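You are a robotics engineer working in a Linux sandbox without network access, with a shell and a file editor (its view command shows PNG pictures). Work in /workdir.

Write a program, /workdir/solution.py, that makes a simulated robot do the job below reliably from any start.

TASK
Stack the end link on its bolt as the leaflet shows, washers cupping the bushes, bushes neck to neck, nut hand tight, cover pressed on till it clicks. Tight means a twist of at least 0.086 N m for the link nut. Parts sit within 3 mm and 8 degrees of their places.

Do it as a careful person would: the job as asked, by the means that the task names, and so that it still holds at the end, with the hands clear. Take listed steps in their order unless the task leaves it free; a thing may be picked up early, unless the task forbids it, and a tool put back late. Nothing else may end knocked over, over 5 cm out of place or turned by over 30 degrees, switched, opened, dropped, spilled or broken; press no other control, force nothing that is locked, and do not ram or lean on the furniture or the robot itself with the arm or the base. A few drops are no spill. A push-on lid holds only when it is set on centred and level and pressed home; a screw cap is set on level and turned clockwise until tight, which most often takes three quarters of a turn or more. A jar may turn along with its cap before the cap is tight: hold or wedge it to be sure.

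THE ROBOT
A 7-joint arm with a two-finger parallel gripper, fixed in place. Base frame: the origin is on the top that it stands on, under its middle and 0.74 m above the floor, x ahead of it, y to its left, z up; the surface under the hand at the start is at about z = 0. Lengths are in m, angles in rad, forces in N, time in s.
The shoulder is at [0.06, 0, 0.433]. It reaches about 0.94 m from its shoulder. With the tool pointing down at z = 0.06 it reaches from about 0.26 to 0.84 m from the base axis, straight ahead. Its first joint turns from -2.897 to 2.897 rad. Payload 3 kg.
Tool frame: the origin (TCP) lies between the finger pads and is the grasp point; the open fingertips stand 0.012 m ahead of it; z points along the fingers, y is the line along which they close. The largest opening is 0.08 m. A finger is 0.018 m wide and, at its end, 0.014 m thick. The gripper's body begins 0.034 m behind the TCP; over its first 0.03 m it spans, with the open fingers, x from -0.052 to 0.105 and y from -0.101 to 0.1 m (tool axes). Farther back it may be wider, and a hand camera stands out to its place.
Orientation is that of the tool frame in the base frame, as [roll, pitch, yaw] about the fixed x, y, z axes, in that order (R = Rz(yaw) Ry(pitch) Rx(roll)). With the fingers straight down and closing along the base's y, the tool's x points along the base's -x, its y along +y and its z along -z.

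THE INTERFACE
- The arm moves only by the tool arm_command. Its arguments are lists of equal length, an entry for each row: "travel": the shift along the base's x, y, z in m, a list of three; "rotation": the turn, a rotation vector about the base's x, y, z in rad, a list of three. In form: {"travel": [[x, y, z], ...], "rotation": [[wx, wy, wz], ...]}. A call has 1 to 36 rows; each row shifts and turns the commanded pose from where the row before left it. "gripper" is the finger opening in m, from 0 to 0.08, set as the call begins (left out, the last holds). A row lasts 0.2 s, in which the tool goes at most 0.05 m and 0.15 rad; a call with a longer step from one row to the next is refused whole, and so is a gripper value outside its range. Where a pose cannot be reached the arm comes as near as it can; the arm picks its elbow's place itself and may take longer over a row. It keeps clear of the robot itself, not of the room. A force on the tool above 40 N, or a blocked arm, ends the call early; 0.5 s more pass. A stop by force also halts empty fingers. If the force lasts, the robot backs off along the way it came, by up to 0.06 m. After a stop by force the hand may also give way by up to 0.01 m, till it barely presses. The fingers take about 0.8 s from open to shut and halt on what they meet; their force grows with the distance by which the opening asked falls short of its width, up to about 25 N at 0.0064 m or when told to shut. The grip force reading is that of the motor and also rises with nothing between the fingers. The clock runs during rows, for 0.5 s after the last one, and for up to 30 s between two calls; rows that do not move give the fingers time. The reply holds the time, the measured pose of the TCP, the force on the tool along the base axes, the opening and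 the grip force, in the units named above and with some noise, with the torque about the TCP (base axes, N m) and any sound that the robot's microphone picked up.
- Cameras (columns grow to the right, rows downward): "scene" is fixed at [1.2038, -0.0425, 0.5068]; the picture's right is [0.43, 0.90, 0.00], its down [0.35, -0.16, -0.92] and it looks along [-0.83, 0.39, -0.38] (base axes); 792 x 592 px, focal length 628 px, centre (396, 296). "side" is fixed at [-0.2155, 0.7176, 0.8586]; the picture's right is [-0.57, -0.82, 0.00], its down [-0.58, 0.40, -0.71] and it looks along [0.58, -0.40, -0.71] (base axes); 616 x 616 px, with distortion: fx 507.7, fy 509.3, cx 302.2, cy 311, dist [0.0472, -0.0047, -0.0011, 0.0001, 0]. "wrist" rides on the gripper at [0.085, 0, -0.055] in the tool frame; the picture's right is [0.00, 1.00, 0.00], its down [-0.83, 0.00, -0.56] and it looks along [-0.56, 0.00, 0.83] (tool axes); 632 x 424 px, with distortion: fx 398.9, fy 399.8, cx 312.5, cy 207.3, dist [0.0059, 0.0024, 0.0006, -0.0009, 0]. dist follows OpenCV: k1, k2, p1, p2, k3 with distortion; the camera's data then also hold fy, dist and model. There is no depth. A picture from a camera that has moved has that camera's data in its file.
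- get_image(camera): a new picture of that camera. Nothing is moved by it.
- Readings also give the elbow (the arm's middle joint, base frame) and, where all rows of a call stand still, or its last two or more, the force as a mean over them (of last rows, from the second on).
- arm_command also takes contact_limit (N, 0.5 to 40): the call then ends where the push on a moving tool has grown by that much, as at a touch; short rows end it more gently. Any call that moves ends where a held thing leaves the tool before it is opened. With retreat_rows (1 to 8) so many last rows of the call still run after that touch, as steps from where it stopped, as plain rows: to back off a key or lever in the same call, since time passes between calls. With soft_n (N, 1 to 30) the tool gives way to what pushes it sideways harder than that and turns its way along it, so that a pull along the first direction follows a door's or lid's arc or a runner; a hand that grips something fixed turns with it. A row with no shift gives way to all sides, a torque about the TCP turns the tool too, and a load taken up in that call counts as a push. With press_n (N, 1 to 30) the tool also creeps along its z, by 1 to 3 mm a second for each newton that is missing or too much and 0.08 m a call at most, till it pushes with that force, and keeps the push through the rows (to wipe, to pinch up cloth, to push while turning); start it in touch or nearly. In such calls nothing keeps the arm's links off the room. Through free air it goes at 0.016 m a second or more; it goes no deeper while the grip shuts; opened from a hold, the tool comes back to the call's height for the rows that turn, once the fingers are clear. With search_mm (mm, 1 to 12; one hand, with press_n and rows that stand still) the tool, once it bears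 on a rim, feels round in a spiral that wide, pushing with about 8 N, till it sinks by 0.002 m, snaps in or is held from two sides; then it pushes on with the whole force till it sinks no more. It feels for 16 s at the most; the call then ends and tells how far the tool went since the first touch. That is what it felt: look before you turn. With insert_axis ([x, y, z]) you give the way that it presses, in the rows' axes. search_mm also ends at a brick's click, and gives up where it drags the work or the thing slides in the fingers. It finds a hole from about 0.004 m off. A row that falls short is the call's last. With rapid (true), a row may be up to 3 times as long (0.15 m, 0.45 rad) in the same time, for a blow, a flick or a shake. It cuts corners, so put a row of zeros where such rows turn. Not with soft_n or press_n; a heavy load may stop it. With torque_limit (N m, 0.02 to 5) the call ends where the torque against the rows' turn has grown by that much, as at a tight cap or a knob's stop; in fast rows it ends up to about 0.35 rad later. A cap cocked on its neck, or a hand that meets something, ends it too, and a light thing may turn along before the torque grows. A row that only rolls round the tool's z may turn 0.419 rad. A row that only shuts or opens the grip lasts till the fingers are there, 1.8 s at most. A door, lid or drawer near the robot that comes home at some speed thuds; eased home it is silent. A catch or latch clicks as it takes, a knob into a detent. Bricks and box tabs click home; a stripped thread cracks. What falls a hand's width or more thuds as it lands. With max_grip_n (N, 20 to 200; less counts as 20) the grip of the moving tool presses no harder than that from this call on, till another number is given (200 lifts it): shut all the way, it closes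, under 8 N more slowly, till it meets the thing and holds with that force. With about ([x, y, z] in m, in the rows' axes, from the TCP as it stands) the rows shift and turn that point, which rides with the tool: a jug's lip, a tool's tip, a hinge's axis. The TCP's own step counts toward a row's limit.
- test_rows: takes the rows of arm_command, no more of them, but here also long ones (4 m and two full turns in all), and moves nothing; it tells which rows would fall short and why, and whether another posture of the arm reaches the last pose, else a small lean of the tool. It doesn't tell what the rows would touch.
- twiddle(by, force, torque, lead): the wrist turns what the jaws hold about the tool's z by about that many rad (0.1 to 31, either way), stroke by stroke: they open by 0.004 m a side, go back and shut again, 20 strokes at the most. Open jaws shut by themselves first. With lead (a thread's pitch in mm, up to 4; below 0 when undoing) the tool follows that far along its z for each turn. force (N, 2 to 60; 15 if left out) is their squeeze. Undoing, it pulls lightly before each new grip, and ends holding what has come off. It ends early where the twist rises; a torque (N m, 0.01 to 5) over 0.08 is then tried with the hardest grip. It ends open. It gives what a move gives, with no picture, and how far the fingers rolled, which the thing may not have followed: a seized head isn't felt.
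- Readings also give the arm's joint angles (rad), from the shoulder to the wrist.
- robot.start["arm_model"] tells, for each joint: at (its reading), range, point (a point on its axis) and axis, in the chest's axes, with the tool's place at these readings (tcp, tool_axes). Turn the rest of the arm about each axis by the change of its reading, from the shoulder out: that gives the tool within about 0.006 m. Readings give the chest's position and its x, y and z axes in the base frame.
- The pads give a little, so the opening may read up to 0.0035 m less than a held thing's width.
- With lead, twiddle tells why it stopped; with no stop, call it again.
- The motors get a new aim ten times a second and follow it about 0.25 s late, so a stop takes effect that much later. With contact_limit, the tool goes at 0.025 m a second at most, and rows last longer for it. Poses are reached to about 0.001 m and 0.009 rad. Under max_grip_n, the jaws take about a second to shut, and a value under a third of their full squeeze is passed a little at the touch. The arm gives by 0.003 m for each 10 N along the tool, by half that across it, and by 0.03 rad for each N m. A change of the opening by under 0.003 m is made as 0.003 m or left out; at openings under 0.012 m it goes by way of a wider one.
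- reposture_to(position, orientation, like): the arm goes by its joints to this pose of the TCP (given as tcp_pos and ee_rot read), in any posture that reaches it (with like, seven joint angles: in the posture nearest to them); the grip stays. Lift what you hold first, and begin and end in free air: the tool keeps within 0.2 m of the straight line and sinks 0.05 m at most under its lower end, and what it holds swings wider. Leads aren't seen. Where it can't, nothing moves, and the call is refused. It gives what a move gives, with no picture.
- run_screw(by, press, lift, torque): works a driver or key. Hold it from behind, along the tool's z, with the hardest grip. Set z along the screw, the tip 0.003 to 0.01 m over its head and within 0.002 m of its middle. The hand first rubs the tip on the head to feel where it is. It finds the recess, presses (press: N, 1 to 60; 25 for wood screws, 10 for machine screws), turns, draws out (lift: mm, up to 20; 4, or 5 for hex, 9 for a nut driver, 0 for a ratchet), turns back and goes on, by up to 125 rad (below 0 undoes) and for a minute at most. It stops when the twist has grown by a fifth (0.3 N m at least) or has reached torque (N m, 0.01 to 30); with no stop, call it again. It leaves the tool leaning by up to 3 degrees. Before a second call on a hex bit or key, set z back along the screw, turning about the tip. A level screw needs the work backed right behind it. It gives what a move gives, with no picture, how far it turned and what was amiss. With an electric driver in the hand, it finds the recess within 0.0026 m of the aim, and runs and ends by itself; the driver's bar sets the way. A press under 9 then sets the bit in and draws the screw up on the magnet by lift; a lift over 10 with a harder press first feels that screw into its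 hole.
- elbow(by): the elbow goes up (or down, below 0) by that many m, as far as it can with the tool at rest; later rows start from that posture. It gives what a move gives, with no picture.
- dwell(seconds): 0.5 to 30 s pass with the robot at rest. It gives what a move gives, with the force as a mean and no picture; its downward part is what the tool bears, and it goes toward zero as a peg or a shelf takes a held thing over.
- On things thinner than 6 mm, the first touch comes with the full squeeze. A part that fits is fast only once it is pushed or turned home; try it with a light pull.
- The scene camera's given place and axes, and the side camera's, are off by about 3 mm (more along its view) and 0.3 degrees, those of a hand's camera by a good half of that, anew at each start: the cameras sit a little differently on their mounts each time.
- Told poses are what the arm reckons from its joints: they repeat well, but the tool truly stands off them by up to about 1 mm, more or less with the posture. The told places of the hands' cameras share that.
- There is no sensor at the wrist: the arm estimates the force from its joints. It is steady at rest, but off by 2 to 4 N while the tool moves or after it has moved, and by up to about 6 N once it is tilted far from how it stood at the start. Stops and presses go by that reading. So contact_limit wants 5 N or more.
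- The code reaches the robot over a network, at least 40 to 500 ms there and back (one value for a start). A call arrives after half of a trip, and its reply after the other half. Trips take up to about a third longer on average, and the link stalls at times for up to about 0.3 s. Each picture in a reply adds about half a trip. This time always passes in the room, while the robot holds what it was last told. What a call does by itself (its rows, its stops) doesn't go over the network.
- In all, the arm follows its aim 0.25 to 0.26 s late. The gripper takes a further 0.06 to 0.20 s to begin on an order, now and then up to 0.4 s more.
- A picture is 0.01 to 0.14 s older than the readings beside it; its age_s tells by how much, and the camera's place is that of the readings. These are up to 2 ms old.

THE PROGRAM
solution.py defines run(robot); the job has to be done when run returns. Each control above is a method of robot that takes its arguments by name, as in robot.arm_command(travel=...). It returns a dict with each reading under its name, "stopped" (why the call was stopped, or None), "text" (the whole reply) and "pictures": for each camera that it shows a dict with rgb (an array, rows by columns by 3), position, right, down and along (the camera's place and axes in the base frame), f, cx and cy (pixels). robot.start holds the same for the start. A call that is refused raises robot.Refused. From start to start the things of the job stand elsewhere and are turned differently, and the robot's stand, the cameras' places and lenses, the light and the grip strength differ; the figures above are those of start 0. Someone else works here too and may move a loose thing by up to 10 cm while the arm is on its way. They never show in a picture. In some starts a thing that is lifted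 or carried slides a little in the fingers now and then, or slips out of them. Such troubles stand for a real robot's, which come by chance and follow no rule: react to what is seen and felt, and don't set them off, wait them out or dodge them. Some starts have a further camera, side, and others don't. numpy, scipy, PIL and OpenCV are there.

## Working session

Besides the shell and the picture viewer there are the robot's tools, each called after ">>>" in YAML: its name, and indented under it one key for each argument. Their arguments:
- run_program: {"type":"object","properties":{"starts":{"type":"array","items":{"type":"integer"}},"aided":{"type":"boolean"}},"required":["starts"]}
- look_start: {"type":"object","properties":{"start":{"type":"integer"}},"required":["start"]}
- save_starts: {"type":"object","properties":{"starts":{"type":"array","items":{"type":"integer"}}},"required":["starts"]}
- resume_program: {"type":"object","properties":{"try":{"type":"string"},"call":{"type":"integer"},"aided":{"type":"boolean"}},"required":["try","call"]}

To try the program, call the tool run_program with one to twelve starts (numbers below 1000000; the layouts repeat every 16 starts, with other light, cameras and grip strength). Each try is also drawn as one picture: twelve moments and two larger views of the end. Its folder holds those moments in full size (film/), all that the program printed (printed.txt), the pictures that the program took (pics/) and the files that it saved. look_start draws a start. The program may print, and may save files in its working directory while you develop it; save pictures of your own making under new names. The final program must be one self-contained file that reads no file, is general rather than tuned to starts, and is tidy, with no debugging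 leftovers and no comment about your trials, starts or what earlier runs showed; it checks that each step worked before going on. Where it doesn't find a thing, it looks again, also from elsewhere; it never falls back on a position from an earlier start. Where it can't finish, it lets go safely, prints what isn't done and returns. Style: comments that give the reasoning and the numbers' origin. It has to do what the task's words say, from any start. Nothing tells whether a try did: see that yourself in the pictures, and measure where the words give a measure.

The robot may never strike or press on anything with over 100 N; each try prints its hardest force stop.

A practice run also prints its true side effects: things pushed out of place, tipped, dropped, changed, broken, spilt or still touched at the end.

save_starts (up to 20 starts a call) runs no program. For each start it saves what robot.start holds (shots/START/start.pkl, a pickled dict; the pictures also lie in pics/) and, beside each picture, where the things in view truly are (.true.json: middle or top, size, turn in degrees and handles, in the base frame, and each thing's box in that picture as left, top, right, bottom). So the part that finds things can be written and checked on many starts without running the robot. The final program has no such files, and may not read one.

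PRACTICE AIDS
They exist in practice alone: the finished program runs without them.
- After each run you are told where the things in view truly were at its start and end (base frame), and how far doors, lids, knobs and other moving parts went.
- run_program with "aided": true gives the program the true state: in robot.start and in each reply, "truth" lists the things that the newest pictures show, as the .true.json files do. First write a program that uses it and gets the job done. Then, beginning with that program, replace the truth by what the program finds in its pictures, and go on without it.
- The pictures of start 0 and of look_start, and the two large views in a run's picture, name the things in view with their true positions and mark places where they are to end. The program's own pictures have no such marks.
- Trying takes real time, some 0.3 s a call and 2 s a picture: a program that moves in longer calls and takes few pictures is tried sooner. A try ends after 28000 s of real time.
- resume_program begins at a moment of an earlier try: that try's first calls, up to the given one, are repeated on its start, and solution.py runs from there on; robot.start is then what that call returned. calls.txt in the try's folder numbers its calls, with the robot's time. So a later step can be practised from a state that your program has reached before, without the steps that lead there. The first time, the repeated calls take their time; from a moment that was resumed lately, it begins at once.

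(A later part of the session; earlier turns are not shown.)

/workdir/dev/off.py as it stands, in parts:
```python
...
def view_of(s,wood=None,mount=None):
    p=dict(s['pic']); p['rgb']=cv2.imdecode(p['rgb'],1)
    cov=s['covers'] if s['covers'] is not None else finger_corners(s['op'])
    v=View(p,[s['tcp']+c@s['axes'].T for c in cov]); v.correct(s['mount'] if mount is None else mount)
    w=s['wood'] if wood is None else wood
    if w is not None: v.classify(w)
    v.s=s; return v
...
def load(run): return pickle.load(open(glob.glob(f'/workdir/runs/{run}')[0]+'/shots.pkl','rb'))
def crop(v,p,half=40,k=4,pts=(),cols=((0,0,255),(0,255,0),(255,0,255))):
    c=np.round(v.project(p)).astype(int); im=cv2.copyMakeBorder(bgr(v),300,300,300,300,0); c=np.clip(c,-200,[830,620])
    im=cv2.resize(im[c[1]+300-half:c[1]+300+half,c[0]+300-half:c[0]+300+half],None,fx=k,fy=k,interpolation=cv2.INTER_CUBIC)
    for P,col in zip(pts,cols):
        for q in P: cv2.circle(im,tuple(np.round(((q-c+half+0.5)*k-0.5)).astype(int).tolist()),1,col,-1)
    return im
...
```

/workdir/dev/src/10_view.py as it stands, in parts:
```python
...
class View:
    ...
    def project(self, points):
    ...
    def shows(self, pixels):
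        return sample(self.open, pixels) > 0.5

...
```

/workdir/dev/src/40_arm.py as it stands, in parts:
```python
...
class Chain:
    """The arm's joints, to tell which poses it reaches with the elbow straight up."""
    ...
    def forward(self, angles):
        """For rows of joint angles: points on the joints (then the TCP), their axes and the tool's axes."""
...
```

```bash
cd /workdir; python3 dev/lg.py '013*72' | awk '!s[substr($0,index($0,"]"),45)]++' | head -40 | cut -c1-150;  python3 dev/lg.py '013*74' | awk '!s[substr($0,index($0,"]"),35)]++' | head -50 | cut -c1-150
```

```text
== 013_start72
  w [25] DROP [0.497 -0.296 0.25 ]
  b [44] DROP [0.376 -0.325 0.25 ]
  b [61] look 2 bush [310.74 -266.63 10.04] [0.022 -0.007 -0.058] [0. 0. -1.] 0.50 1.09
  b [61] SETBACK no bush is where one was seen 392.4
  b [72] DROP [0.31 -0.303 0.25 ]
  w [97] reply 626.1 [536.1 -290.1 11.9] None row 11: the force on the tool changed by as much as was asked; the commanded pose now lies on the r [-0.
  w [98] DROP [0.536 -0.29 0.204]
  w [108] reply 718.8 [536.7 -289.8 12.2] None row 10: the force on the tool changed by as much as was asked; the commanded pose now lies on the r [0.
  s [117] DROP [0.419 -0.326 0.25 ]
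  s [126] look 2 spacer [459.7 -361.43 9.13] [-0.29 0.18 1.28] [0.84 -0.542 0.026] 0.92 1.82
  s [126] SETBACK the spacer has to be taken another way 846.4
  s [127] look 1 spacer [458.12 -360.51 8. ] [-1.58 0.92 -1.13] [-0.84 0.543 0.015] 0.83 0.96
  s [128] look 2 spacer [459.59 -361.1 9.42] [1.47 -0.6 1.41] [-0.841 0.541 0.001] 0.81 0.67
  s [128] replan twist 3.3 lean 0.50 gap 1
  s [129] look 3 spacer [459.58 -361.03 9.31] [-0.007 0.074 -0.105] [0.842 -0.54 0. ] 0.81 0.81
  s [129] gripped 0.0178 38.1 [-9.22 0. 14.51] level -1.07 [-1.3, 0.6, 3.3]
  w [136] SETBACK this washer lies upside down 950.6
  w [138] SETBACK this washer lies upside down 971.3
  w [138] plan washer 1 [0.663 -0.216 0.028] twist 0.3 lean 0.60 gap 15 
  w [139] look 1 washer [662.89 -216.79 28.8 ] [-0.573 -0.506 0.658] [0. 0. -1.] 0.00 1.94
  w [140] look 2 washer [662.24 -216.64 29.59] [-0.657 0.148 0.791] [0. 0. -1.] 0.42 1.95
  w [141] look 3 washer [663.41 -216.66 28.82] [1.18 -0.02 -0.77] [0. 0. -1.] 0.42 1.73
  w [142] DROP [0.587 -0.253 0.252]
  w [152] reply 1095.5 [304.2 -223.7 12.2] None row 10: the force on the tool changed by as much as was asked; the commanded pose now lies on the r [-
  b [161] DROP [0.28 -0.346 0.251]
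  b [168] plan bush 1 [0.137 -0.486 0.008] twist -0.7 lean 0.20 gap 1 
  b [170] look 2 bush [139.97 -483.95 11.39] [-0.042 -0.22 -0.428] [-0.15 -0.22 -0.96] 1.00 1.89
  b [170] SETBACK this bush lies upside down 1222.2
  b [178] plan bush -1 [0.14 -0.484 0.011] twist 2.4 lean -0.60 gap 2 
  b [180] look 2 bush [139.82 -484.26 12.18] [-0.091 0.07 -0.004] [-0.15 -0.23 -0.96] 0.99 2.03
  b [180] replan twist 2.4 lean -0.60 gap 2
  b [182] DROP [0.187 -0.468 0.251]
  b [189] SETBACK the bush can't be reached 1367.6
  b [196] SETBACK the bush can't be reached 1390.3
  b [203] SETBACK the bush can't be reached 1413.4
  b [210] SETBACK the bush can't be reached 1437.0
  b [217] SETBACK the bush can't be reached 1461.6
  b [224] SETBACK the bush can't be reached 1486.7
  b [231] SETBACK the bush can't be reached 1511.7
== 013_start74
  w [25] DROP [0.337 0.185 0.231]
  w [35] reply 198.1 [282.7 169.1 31.2] None row 8: TOUCH [0.1, 0.5, 0.8] 0.0415
  b [44] DROP [0.438 0.286 0.25 ]
  b [63] DROP [0.528 0.252 0.251]
  w [117] DROP [0.457 0.209 0.25 ]
  s [136] DROP [0.425 0.188 0.251]
  s [145] look 2 spacer [474.08 143.85 9.73] [0.13 -0.91 1.52] [-0.838 0.545 0.008] 0.95 1.88
  s [145] SETBACK the spacer has to be taken another way 958.1
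  s [145] plan spacer 0 [0.474 0.144 0.01 ] twist -1.1 lean -0.80 gap 17 
  s [147] look 2 spacer [474.04 144.15 7.49] [-0.082 0.076 -0.12 ] [0.835 -0.55 0.005] 0.84 1.60
  s [148] gripped 0.018 33.3 [3.56 -0. 17.7 ] level 0.77 [-1.5, 1.1, 2.0]
  s [151] reply 1021.9 [497.1 231. 166.1] None row 12: the force on the tool changed by as much as was asked; the commanded pose now lies on the r [-1
  w [163] reply 1127.5 [469.7 118.6 12.7] None row 8: TOUCH [-1.3, 0.6, 1.9] 0.042
  w [164] DROP [0.491 0.186 0.25 ]
  w [173] SETBACK this washer lies upside down 1213.8
  b [225] look 2 bush [355.27 294.06 16.02] [0.1 -0.97 2. ] [0.464 0.886 0.002] 1.00 1.88
  b [225] SETBACK the bush has to be taken another way 1472.0
  b [269] look 2 bush [355.58 294.41 15.24] [-0.018 0.017 0.006] [0.463 0.886 0.001] 1.00 2.14
  b [271] DROP [0.356 0.294 0.251]
  b [363] SETBACK no bush was found 2040.5
  b [405] SETBACK no bush was found 2167.9
  b [447] SETBACK no bush was found 2297.4
  b [489] SETBACK no bush was found 2428.1
  b [531] SETBACK no bush was found 2557.2
  b [573] SETBACK no bush was found 2688.4
  b [615] SETBACK no bush was found 2821.7
  b [657] SETBACK no bush was found 2955.6
  b [699] SETBACK no bush was found 3091.5
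  b [741] SETBACK no bush was found 3224.3
  b [783] SETBACK no bush was found 3359.3
  b [825] SETBACK no bush was found 3495.4
  b [867] SETBACK no bush was found 3629.8
  b [909] SETBACK no bush was found 3762.0
  b [951] SETBACK no bush was found 3899.8
  b [993] SETBACK no bush was found 4035.1
```

```bash
cd /workdir; for r in 68 73 74; do echo == $r; grep -E 'DROP|put down|no bush|survey' runs/013_start$r/log.txt | cut -c1-60 | uniq -f1 | head -30; done
```

```text
== 68
[21] survey [0.779 0.28  0.018] [[[0.639, -0.086], [0.916, 0
[25] DROP [0.754 0.237 0.231]
[32] survey [0.783 0.28  0.018] [[[0.641, -0.087], [0.919, 0
[44] DROP [0.631 0.11  0.229]
[51] survey [0.783 0.28  0.018] [[[0.641, -0.087], [0.919, 0
[67] DROP [0.496 0.072 0.251]
[74] survey [0.783 0.28  0.018] [[[0.641, -0.087], [0.919, 0
[75] SETBACK no bush is where one was seen 525.6
[82] survey [0.783 0.28  0.018] [[[0.641, -0.087], [0.919, 0
[89] survey [0.775 0.276 0.018] [[[0.641, -0.087], [0.919, 0
[96] survey [0.783 0.28  0.018] [[[0.641, -0.087], [0.919, 0
[103] survey [0.779 0.28  0.018] [[[0.641, -0.087], [0.919, 
[110] survey [0.779 0.276 0.018] [[[0.641, -0.087], [0.919, 
[117] survey [0.775 0.276 0.018] [[[0.641, -0.087], [0.919, 
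[129] DROP [0.611 0.186 0.251]
[136] survey [0.783 0.28  0.018] [[[0.641, -0.087], [0.919, 
[148] DROP [0.392 0.047 0.213]
[155] survey [0.783 0.28  0.018] [[[0.641, -0.087], [0.919, 
[176] DROP [0.673 0.217 0.251]
[183] survey [0.783 0.28  0.018] [[[0.641, -0.087], [0.919, 
[219] survey [0.779 0.28  0.018] [[[0.641, -0.087], [0.919, 
[226] survey [0.783 0.28  0.018] [[[0.641, -0.087], [0.919, 
[263] survey [0.779 0.28  0.018] [[[0.641, -0.087], [0.919, 
[270] survey [0.783 0.28  0.018] [[[0.641, -0.087], [0.919, 
[307] survey [0.779 0.28  0.018] [[[0.641, -0.087], [0.919, 
[314] survey [0.783 0.28  0.018] [[[0.641, -0.087], [0.919, 
[351] survey [0.779 0.28  0.018] [[[0.641, -0.087], [0.919, 
[358] survey [0.783 0.28  0.018] [[[0.641, -0.087], [0.919, 
[395] survey [0.779 0.28  0.018] [[[0.641, -0.087], [0.919, 
[402] survey [0.783 0.28  0.018] [[[0.641, -0.087], [0.919, 
== 73
[21] survey [0.284 0.275 0.018] [[[0.598, 0.395], [0.18, 0.3
[25] DROP [0.448 0.272 0.25 ]
[32] survey [0.284 0.275 0.018] [[[0.598, 0.394], [0.106, 0.
[44] DROP [0.579 0.267 0.251]
[51] survey [0.284 0.275 0.018] [[[0.599, 0.395], [0.107, 0.
[72] survey [0.284 0.279 0.018] [[[0.598, 0.396], [0.172, 0.
[79] survey [0.284 0.275 0.018] [[[0.599, 0.395], [0.107, 0.
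[86] survey [0.28  0.275 0.018] [[[0.599, 0.395], [0.181, 0.
[101] survey [0.284 0.275 0.018] [[[0.599, 0.392], [0.081, 0
[108] survey [0.284 0.275 0.018] [[[0.598, 0.392], [0.08, 0.
[115] survey [0.284 0.275 0.018] [[[0.6, 0.397], [0.106, 0.3
[122] survey [0.284 0.279 0.018] [[[0.598, 0.396], [0.172, 0
[129] survey [0.284 0.275 0.018] [[[0.599, 0.395], [0.103, 0
[136] survey [0.28  0.275 0.018] [[[0.599, 0.394], [0.177, 0
[140] DROP [0.606 0.23  0.25 ]
[147] survey [0.284 0.275 0.018] [[[0.599, 0.394], [0.079, 0
[154] survey [0.284 0.275 0.018] [[[0.597, 0.394], [0.079, 0
[161] survey [0.284 0.275 0.018] [[[0.599, 0.399], [0.101, 0
[168] survey [0.284 0.279 0.018] [[[0.599, 0.396], [0.173, 0
[175] survey [0.284 0.275 0.018] [[[0.599, 0.394], [0.079, 0
[182] survey [0.28  0.275 0.018] [[[0.599, 0.394], [0.177, 0
[194] DROP [0.443 0.265 0.25 ]
[201] survey [0.284 0.275 0.018] [[[0.599, 0.397], [0.101, 0
[213] DROP [0.717 0.194 0.25 ]
[220] survey [0.284 0.275 0.018] [[[0.598, 0.396], [0.106, 0
[227] survey [0.284 0.275 0.018] [[[0.599, 0.399], [0.171, 0
[234] survey [0.284 0.275 0.018] [[[0.599, 0.397], [0.105, 0
[241] survey [0.284 0.279 0.018] [[[0.599, 0.396], [0.174, 0
[248] survey [0.284 0.275 0.018] [[[0.598, 0.394], [0.106, 0
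[255] survey [0.28  0.275 0.018] [[[0.598, 0.394], [0.178, 0
== 74
[21] survey [0.288 0.167 0.018] [[[0.524, 0.396], [0.107, 0.
[25] DROP [0.337 0.185 0.231]
[32] survey [0.288 0.167 0.018] [[[0.522, 0.394], [0.058, 0.
[44] DROP [0.438 0.286 0.25 ]
[51] survey [0.288 0.167 0.018] [[[0.522, 0.394], [0.03, 0.4
[63] DROP [0.528 0.252 0.251]
[70] survey [0.288 0.167 0.018] [[[0.522, 0.394], [0.065, 0.
[77] survey [0.288 0.171 0.018] [[[0.521, 0.392], [0.03, 0.4
[84] survey [0.288 0.171 0.018] [[[0.524, 0.396], [0.101, 0.
[91] survey [0.288 0.175 0.018] [[[0.522, 0.398], [0.098, 0.
[98] survey [0.288 0.167 0.018] [[[0.522, 0.394], [0.065, 0.
[105] survey [0.288 0.167 0.018] [[[0.522, 0.394], [0.103, 0
[117] DROP [0.457 0.209 0.25 ]
[124] survey [0.288 0.167 0.018] [[[0.522, 0.394], [0.039, 0
[136] DROP [0.425 0.188 0.251]
[143] survey [0.288 0.167 0.018] [[[0.523, 0.392], [0.065, 0
[160] survey [0.288 0.167 0.018] [[[0.521, 0.394], [0.063, 0
[164] DROP [0.491 0.186 0.25 ]
[171] survey [0.288 0.167 0.018] [[[0.522, 0.394], [0.08, 0.
[188] survey [0.288 0.167 0.018] [[[0.522, 0.394], [0.054, 0
[195] survey [0.288 0.167 0.018] [[[0.523, 0.396], [0.103, 0
[202] survey [0.288 0.167 0.018] [[[0.522, 0.396], [0.097, 0
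[209] survey [0.288 0.171 0.018] [[[0.523, 0.398], [0.098, 0
[216] survey [0.288 0.167 0.018] [[[0.522, 0.394], [0.054, 0
[223] survey [0.284 0.167 0.018] [[[0.522, 0.394], [0.103, 0
[232] survey [0.288 0.167 0.018] [[[0.522, 0.394], [0.055, 0
[239] survey [0.288 0.171 0.018] [[[0.522, 0.396], [0.103, 0
[246] survey [0.288 0.167 0.018] [[[0.524, 0.396], [0.085, 0
[253] survey [0.288 0.171 0.018] [[[0.522, 0.396], [0.1, 0.4
[260] survey [0.288 0.167 0.018] [[[0.522, 0.394], [0.054, 0
```

```bash
cd /workdir; grep -n -E "can't be reached" runs/013_start66/log.txt | head -2; grep -n -E "can't be reached" runs/013_start75/log.txt | head -2; python3 dev/lg.py '013*66' | awk '!s[substr($0,index($0,"]"),35)]++' | tail -22 | cut -c1-140; cat dev/t16.py; cat dev/tru.py; tail -30 runs/013_start72/log.txt | grep bush | head -3
```

```text
249:[170] SETBACK the washer can't be reached 1134.8
257:[177] SETBACK the washer can't be reached 1157.1
162:[119] SETBACK the spacer can't be reached 772.1
175:[128] SETBACK the spacer can't be reached 825.8
  b [81] DROP [0.424 -0.009 0.251]
  w [100] DROP [0.474 0.114 0.25 ]
  w [110] reply 676.8 [306.5 2.5 14.1] None row 8: TOUCH [-0.4, -0.8, -0.3] 0.0422
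  w [111] reply 680.7 [306.7 1.8 64.2] None row 11: the held thing left the tool [0.6, 1.2, 0.2] 0.0
  w [111] SETBACK the washer slipped out going up 682.1
  w [121] reply 760.4 [306.1 3. 13.9] None row 9: TOUCH [0.6, 0.2, -0.3] 0.0418
  w [121] reply 761.7 [306.4 2.9 20. ] None row 2: the force on the tool passed its limit at 40 N (the readings are from after the stop); th
  w [121] gripped 0.0 27.8 [-0.97 -0. 10.04] level -0.20 [0.4, 0.7, 1.3]
  w [122] SETBACK the washer slipped out of the closing fingers 763.3
  w [132] reply 842.2 [301.2 1.6 14. ] None row 8: TOUCH [-1.8, -0.6, 0.8] 0.0418
  s [141] DROP [0.456 0.009 0.25 ]
  s [150] look 2 spacer [552.6 -80.37 9.9 ] [-0.33 0.184 0.684] [0.666 -0.746 0.034] 0.89 1.59
  s [150] replan twist -0.7 lean 0.10 gap 1
  s [151] gripped 0.0179 40.2 [16.41 -0. 4.7 ] level -1.50 [-0.2, 1.6, 0.3]
  s [152] put down [0.613 0.042 0.03 ] twist 1.2 lean -1.10 level -1.50 gap 28
  s [162] look 2 spacer [587.27 15.69 10.16] [-0.4 0.34 1.3 ] [0.645 0.764 0.017] 0.94 1.24
  s [162] SETBACK the spacer has to be taken another way 1057.5
  s [162] plan spacer 0 [0.587 0.016 0.01 ] twist 1.0 lean -0.70 gap 8 
  s [163] look 1 spacer [587.67 15.87 9.71] [0.402 0.181 -0.45 ] [0.651 0.756 0.065] 0.78 1.08
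  s [164] look 2 spacer [587.71 15.85 9.84] [0.042 -0.021 0.133] [0.651 0.757 0.051] 0.83 1.13
  s [165] look 3 spacer [587.46 15.72 10.22] [-0.245 -0.126 0.373] [0.652 0.758 0.01 ] 0.80 1.06
  s [170] SETBACK the washer can't be reached 1134.8
exec(open('/workdir/dev/off.py').read().replace("sorted(glob.glob('/workdir/dev/src/*.py'))","sorted(glob.glob('/workdir/dev/src/*.py'))[:6]"))
import os
def benches():
    if os.path.exists('/workdir/dev/benches.pkl'):
        for st,d in pickle.load(open('/workdir/dev/benches.pkl','rb')):
            B=Bench.__new__(Bench); B.__dict__.update(d); SH={s.name:s for s in (WASHER,BUSH,SPACER,NUT,COVER)}
            B.wanted=[s for s,_,_ in STACK]; P=[]
            for n,pos,ax,sc,me in B.parts: p=Part(SH[n],pos,ax); p.score,p.merit=sc,me; P.append(p)
            B.parts=P; yield st,B
        return
    out=[]
    for st,S in runs('010_*'):
        V=[view_of(s,S[-1]['wood']) for s in S]; b=find_bolt(V[:14])
        f=Fit(V[7:],BOLT,at_height(b,BOLT_TOP/2),[.005,.005,.001,0,0,0],mount_spread=[.002]*3+[.0035]*3,reaches=(14,8,5,3,2))
        for v in V: v.correct(f.mount)
        B=Bench(V[:14]+V[18:],at_height(f.position,0)); out.append((st,B))
    for st,S in runs('011_*'):
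        V=[view_of(s,S[21]['wood'],S[21]['mount']) for s in S[:21]]; out.append((st,Bench(V,at_height(find_bolt(V[7:]),0))))
    pickle.dump([(st,dict(B.__dict__,wanted=None,parts=[(p.shape.name,p.position,p.axes,p.score,p.merit) for p in B.parts])) for st,B in out],open('/workdir/dev/benches.pkl','wb'))
    yield from out
chain=Chain(pickle.load(open('/workdir/shots/0/start.pkl','rb')))
if __name__=='__main__':
  for st,B in benches():
    o=[]; t=time.time()
    for shape,way,seat in STACK:
        p=B.choose(shape,way); r=plan_grasp(chain,B,p,way)
        if r is None: o.append(shape.name[0]+':NONE')
        else:
            q=plan_to_bolt(chain,B,shape,r.lean,r.twist,3.2*(shape is NUT))
            o.append('%s:%.1f/%.1f/%d'%(shape.name[0],r.twist,r.lean,1000*min(r.gap,.099))+('X' if q is None else '' if abs(q.twist-r.twist)<.05 else '>%.1f'%q.twist))
        B.parts.remove(p); B.stack_top=seat+shape.height
    print(st,'%.0fs'%(time.time()-t),*o,flush=True)
import json,os,pickle,glob,numpy as np
def truth(start):
    T={}
    for c in ['scene','wrist','side']:
        f=f'/workdir/shots/{start%16}/pics/000_{c}.true.json'
        if os.path.exists(f):
            for t in json.load(open(f))['things']: T[(t['name'],tuple(t['centre']))]=t
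    return list(T.values())
def runs(pat):
    for d in sorted(glob.glob('/workdir/runs/'+pat)):
        if os.path.exists(d+'/shots.pkl'): yield int(d.split('start')[-1]), pickle.load(open(d+'/shots.pkl','rb'))
[259]     bush [ 0.131 -0.491  0.011] [-0.345 -0.756 -0.557] 0.87 1.47
[259] SETBACK the bush can't be reached 1614.5
[266]     bush [ 0.131 -0.492  0.011] [-0.343 -0.751 -0.564] 0.87 1.42
```

View /workdir/start0/pics/000_scene.png

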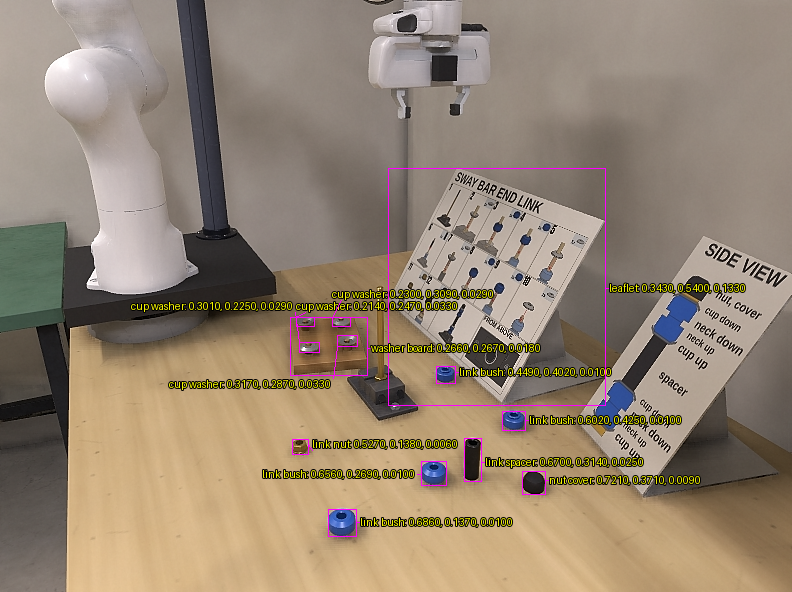

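```bash
cd /workdir; cat > dev/t20.py <<'E'
exec(open('/workdir/dev/off.py').read())
ims=[]
for run,rng,p in (('013_start66',range(163,177),(.511,.231,.015)),('013_start75',range(110,130),(.695,.159,.009)),('013_start72',range(176,190),(.134,-.489,.011))):
    S=load(run); V=[view_of(S[i]) for i in rng]; p=np.array(p)
    V=[v for v in V if v.shows(v.project(p))]; V.sort(key=lambda v:np.linalg.norm(v.eye-p))
    if '72' in run: V=V[2:]
    ims.append(np.hstack([crop(v,p,60,3) for v in (V[0],V[len(V)//2],V[-1])]))
cv2.imwrite('dev/o.png',np.vstack(ims))
# forearm
S=load('013_start68'); chain=Chain(pickle.load(open('/workdir/shots/0/start.pkl','rb')))
print(pickle.load(open('/workdir/shots/0/start.pkl','rb'))['arm_model'])
for i in (52,54,234,278):
    q=np.array([S[i]['q']]); P,A,T=chain.forward(q); print(q, S[i]['tcp'],P[0,7]); print(P[0,3:7], A[0,5])
E
python3 dev/t20.py
```

```text
{'at': [1.05959, -0.08273, 0.05044, 2.25741, 0.00524, 0.96691, 1.10706], 'range': [[-2.86234, 2.86234], [-1.72788, 1.72788], [-2.86234, 2.86234], [0.10472, 3.03687], [-2.86234, 2.86234], [-0.57596, 3.12414], [-3.64774, 2.07694]], 'point': [[0.06, 0.0, 0.0], [0.06, 0.0, 0.0], [0.0472, -0.0228, 0.315], [0.0838, 0.0509, 0.3218], [0.2458, 0.3756, 0.1716], [0.2458, 0.3756, 0.1716], [0.2852, 0.4543, 0.0646]], 'axis': [[0.0, 0.0, 1.0], [-0.8721, 0.4893, 0.0], [-0.0405, -0.0721, 0.9966], [-0.8956, 0.4449, -0.0042], [0.3683, 0.7361, -0.5679], [-0.8942, 0.4476, 0.0001], [-0.0002, -0.0001, -1.0]], 'slides': [False, False, False, False, False, False, False], 'tcp': [0.2851, 0.4543, -0.0354], 'tool_axes': [[-1.0, 0.0003, 0.0002], [0.0003, 1.0, -0.0001], [-0.0002, -0.0001, -1.0]]}
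[[ 0.185  0.805 -0.019  1.927  0.024  0.412 -0.419]] [0.653 0.099 0.066] [0.653 0.098 0.066]
[[0.34  0.051 0.592]
 [0.566 0.085 0.273]
 [0.566 0.085 0.273]
 [0.653 0.098 0.166]] [-0.149  0.989 -0.004]
[[ 0.188  0.805 -0.021  1.93   0.047  0.408 -1.538]] [0.653 0.099 0.066] [0.652 0.098 0.065]
[[0.34  0.051 0.592]
 [0.565 0.086 0.272]
 [0.565 0.086 0.272]
 [0.652 0.098 0.165]] [-0.13   0.992  0.003]
[[ 0.188  0.805 -0.021  1.927  0.038  0.415 -0.028]] [0.653 0.099 0.066] [0.652 0.098 0.066]
[[0.34  0.051 0.592]
 [0.566 0.086 0.273]
 [0.566 0.086 0.273]
 [0.653 0.098 0.166]] [-0.138  0.99  -0.   ]
[[ 0.194  0.803 -0.026  1.93   0.04   0.405 -1.927]] [0.653 0.098 0.066] [0.654 0.098 0.067]
[[0.34  0.053 0.593]
 [0.565 0.087 0.274]
 [0.565 0.087 0.274]
 [0.653 0.099 0.167]] [-0.139  0.99  -0.003]
```

View /workdir/dev/o.png

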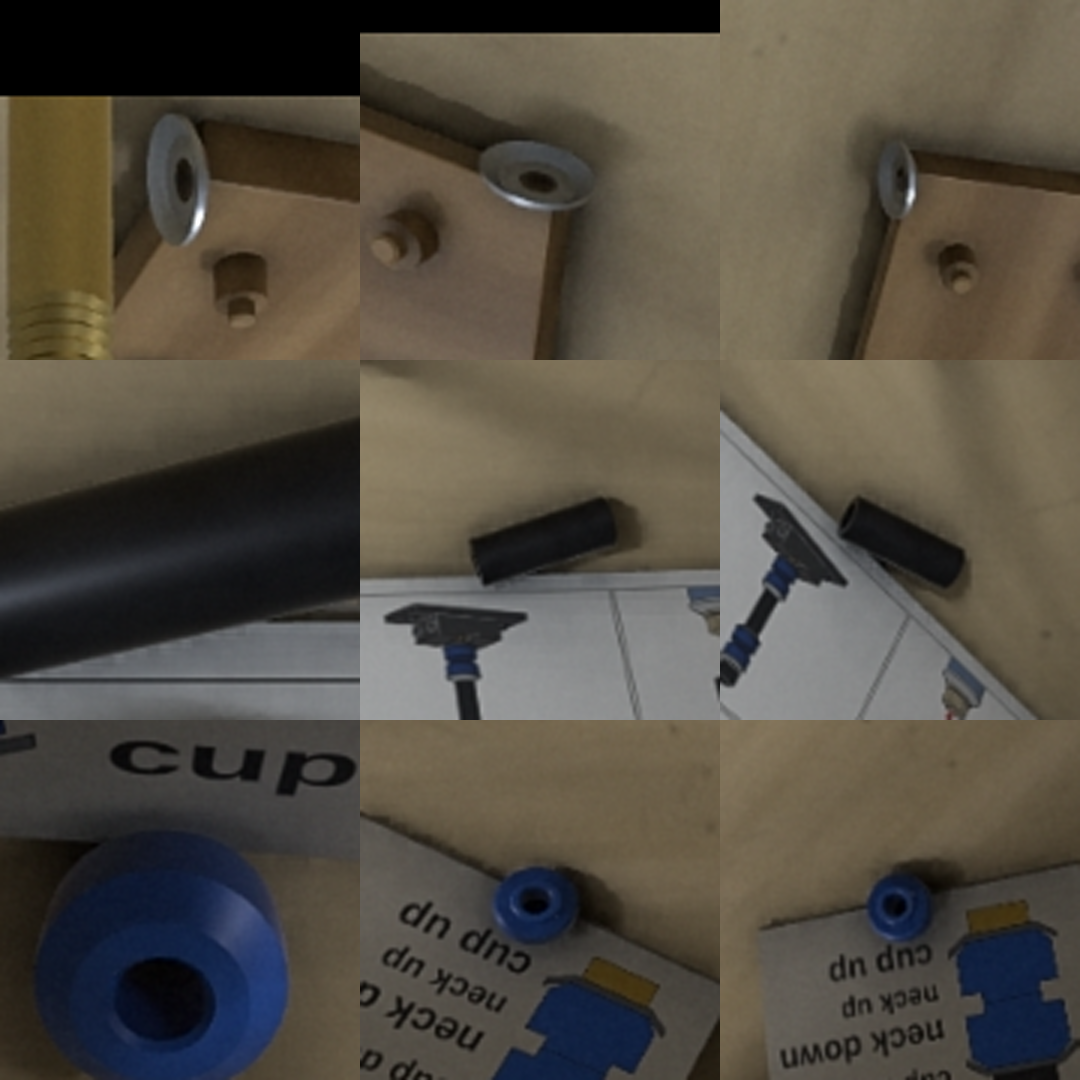

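```bash
cd /workdir; grep -E 'washer|DROP' runs/013_start66/log.txt | grep -E '^\[(21|2[2-9]|3[0-9]|4[0-9]|5[0-9]|148|159|170|177)\]|DROP|gone' | grep -v look | cut -c1-110 | head -50; grep -h -E 'left the tool' runs/012*/log.txt runs/011*/log.txt | cut -c1-170
```

```text
[21]     washer [0.462 0.321 0.028] [ 0.  0. -1.] 0.98 1.98
[21]     washer [0.51  0.278 0.032] [0. 0. 1.] 1.00 1.91
[21]     washer [0.522 0.388 0.032] [0. 0. 1.] 0.99 1.88
[21]     washer [0.57  0.346 0.028] [ 0.  0. -1.] 0.95 1.73
[21] plan washer 1 [0.51  0.278 0.032] twist 1.9 lean 0.00 gap 19 [174. 163. 153. 146. 131. 113.  96.] 56.3
[25] DROP [0.507 0.202 0.251]
[25] SETBACK the washer slipped out by the hook 100.1
[32]     washer [0.462 0.321 0.028] [ 0.  0. -1.] 0.98 1.98
[32]     washer [0.522 0.388 0.032] [0. 0. 1.] 0.99 1.88
[32]     washer [0.57  0.346 0.028] [ 0.  0. -1.] 0.95 1.73
[32]     washer [0.512 0.233 0.012] [ 0.713 -0.653  0.256] 0.69 1.59
[32] plan washer 1 [0.522 0.388 0.032] twist 0.9 lean 0.00 gap 17 [207. 188. 168. 149. 130. 111.  93.] 119.2
[40] on bolt washer 1.0 [-0.711 -0.26 ] 0.86 1.95 first 0.85 1.95
[44] DROP [0.508 0.161 0.25 ]
[51]     washer [0.462 0.321 0.028] [ 0.  0. -1.] 0.98 1.98
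[51]     washer [0.57  0.346 0.028] [ 0.  0. -1.] 0.95 1.73
[51]     washer [0.512 0.233 0.012] [ 0.713 -0.653  0.256] 0.69 1.59
[58]     washer [0.462 0.321 0.028] [ 0.  0. -1.] 0.98 1.98
[58]     washer [0.57  0.346 0.028] [ 0.  0. -1.] 0.95 1.73
[58]     washer [0.512 0.233 0.012] [ 0.713 -0.653  0.256] 0.69 1.59
[81] DROP [ 0.424 -0.009  0.251]
[100] DROP [0.474 0.114 0.25 ]
[141] DROP [0.456 0.009 0.25 ]
[148]     washer [0.57  0.346 0.028] [ 0.  0. -1.] 0.95 1.73
[148]     washer [0.512 0.233 0.012] [ 0.713 -0.653  0.256] 0.69 1.59
[170] SETBACK the washer can't be reached 1134.8
[177]     washer [0.57  0.346 0.028] [ 0.  0. -1.] 0.95 1.73
[177]     washer [0.511 0.232 0.014] [ 0.727 -0.637  0.256] 0.66 1.55
[177] SETBACK the washer can't be reached 1157.1
[41] reply 243.5 [651.4 270.2 251.2] thud stopped in row 8: the held thing left the tool; the commanded pose is now the measured one [2.7, 0.2, 0.5] 0.0
[73] reply 465.4 [455.9  -9.1 251.1] thud stopped in row 12: the held thing left the tool; the commanded pose is now the measured one [1.3, 1.1, 0.3] 0.0
[25] stopped on the way to the bolt time: 102.0 | tcp_pos: [0.593, 0.1722, 0.219] | ee_rot: [3.14, -0.002, -1.628] | ft_force: [0.0, -1.5, -1.7] | torque: [0.24, -0.02, -
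[25] lost time: 102.0 | tcp_pos: [0.593, 0.1722, 0.219] | ee_rot: [3.14, -0.002, -1.628] | ft_force: [0.0, -1.5, -1.7] | torque: [0.24, -0.02, -0.24] | opening: 0.0 | gri
```

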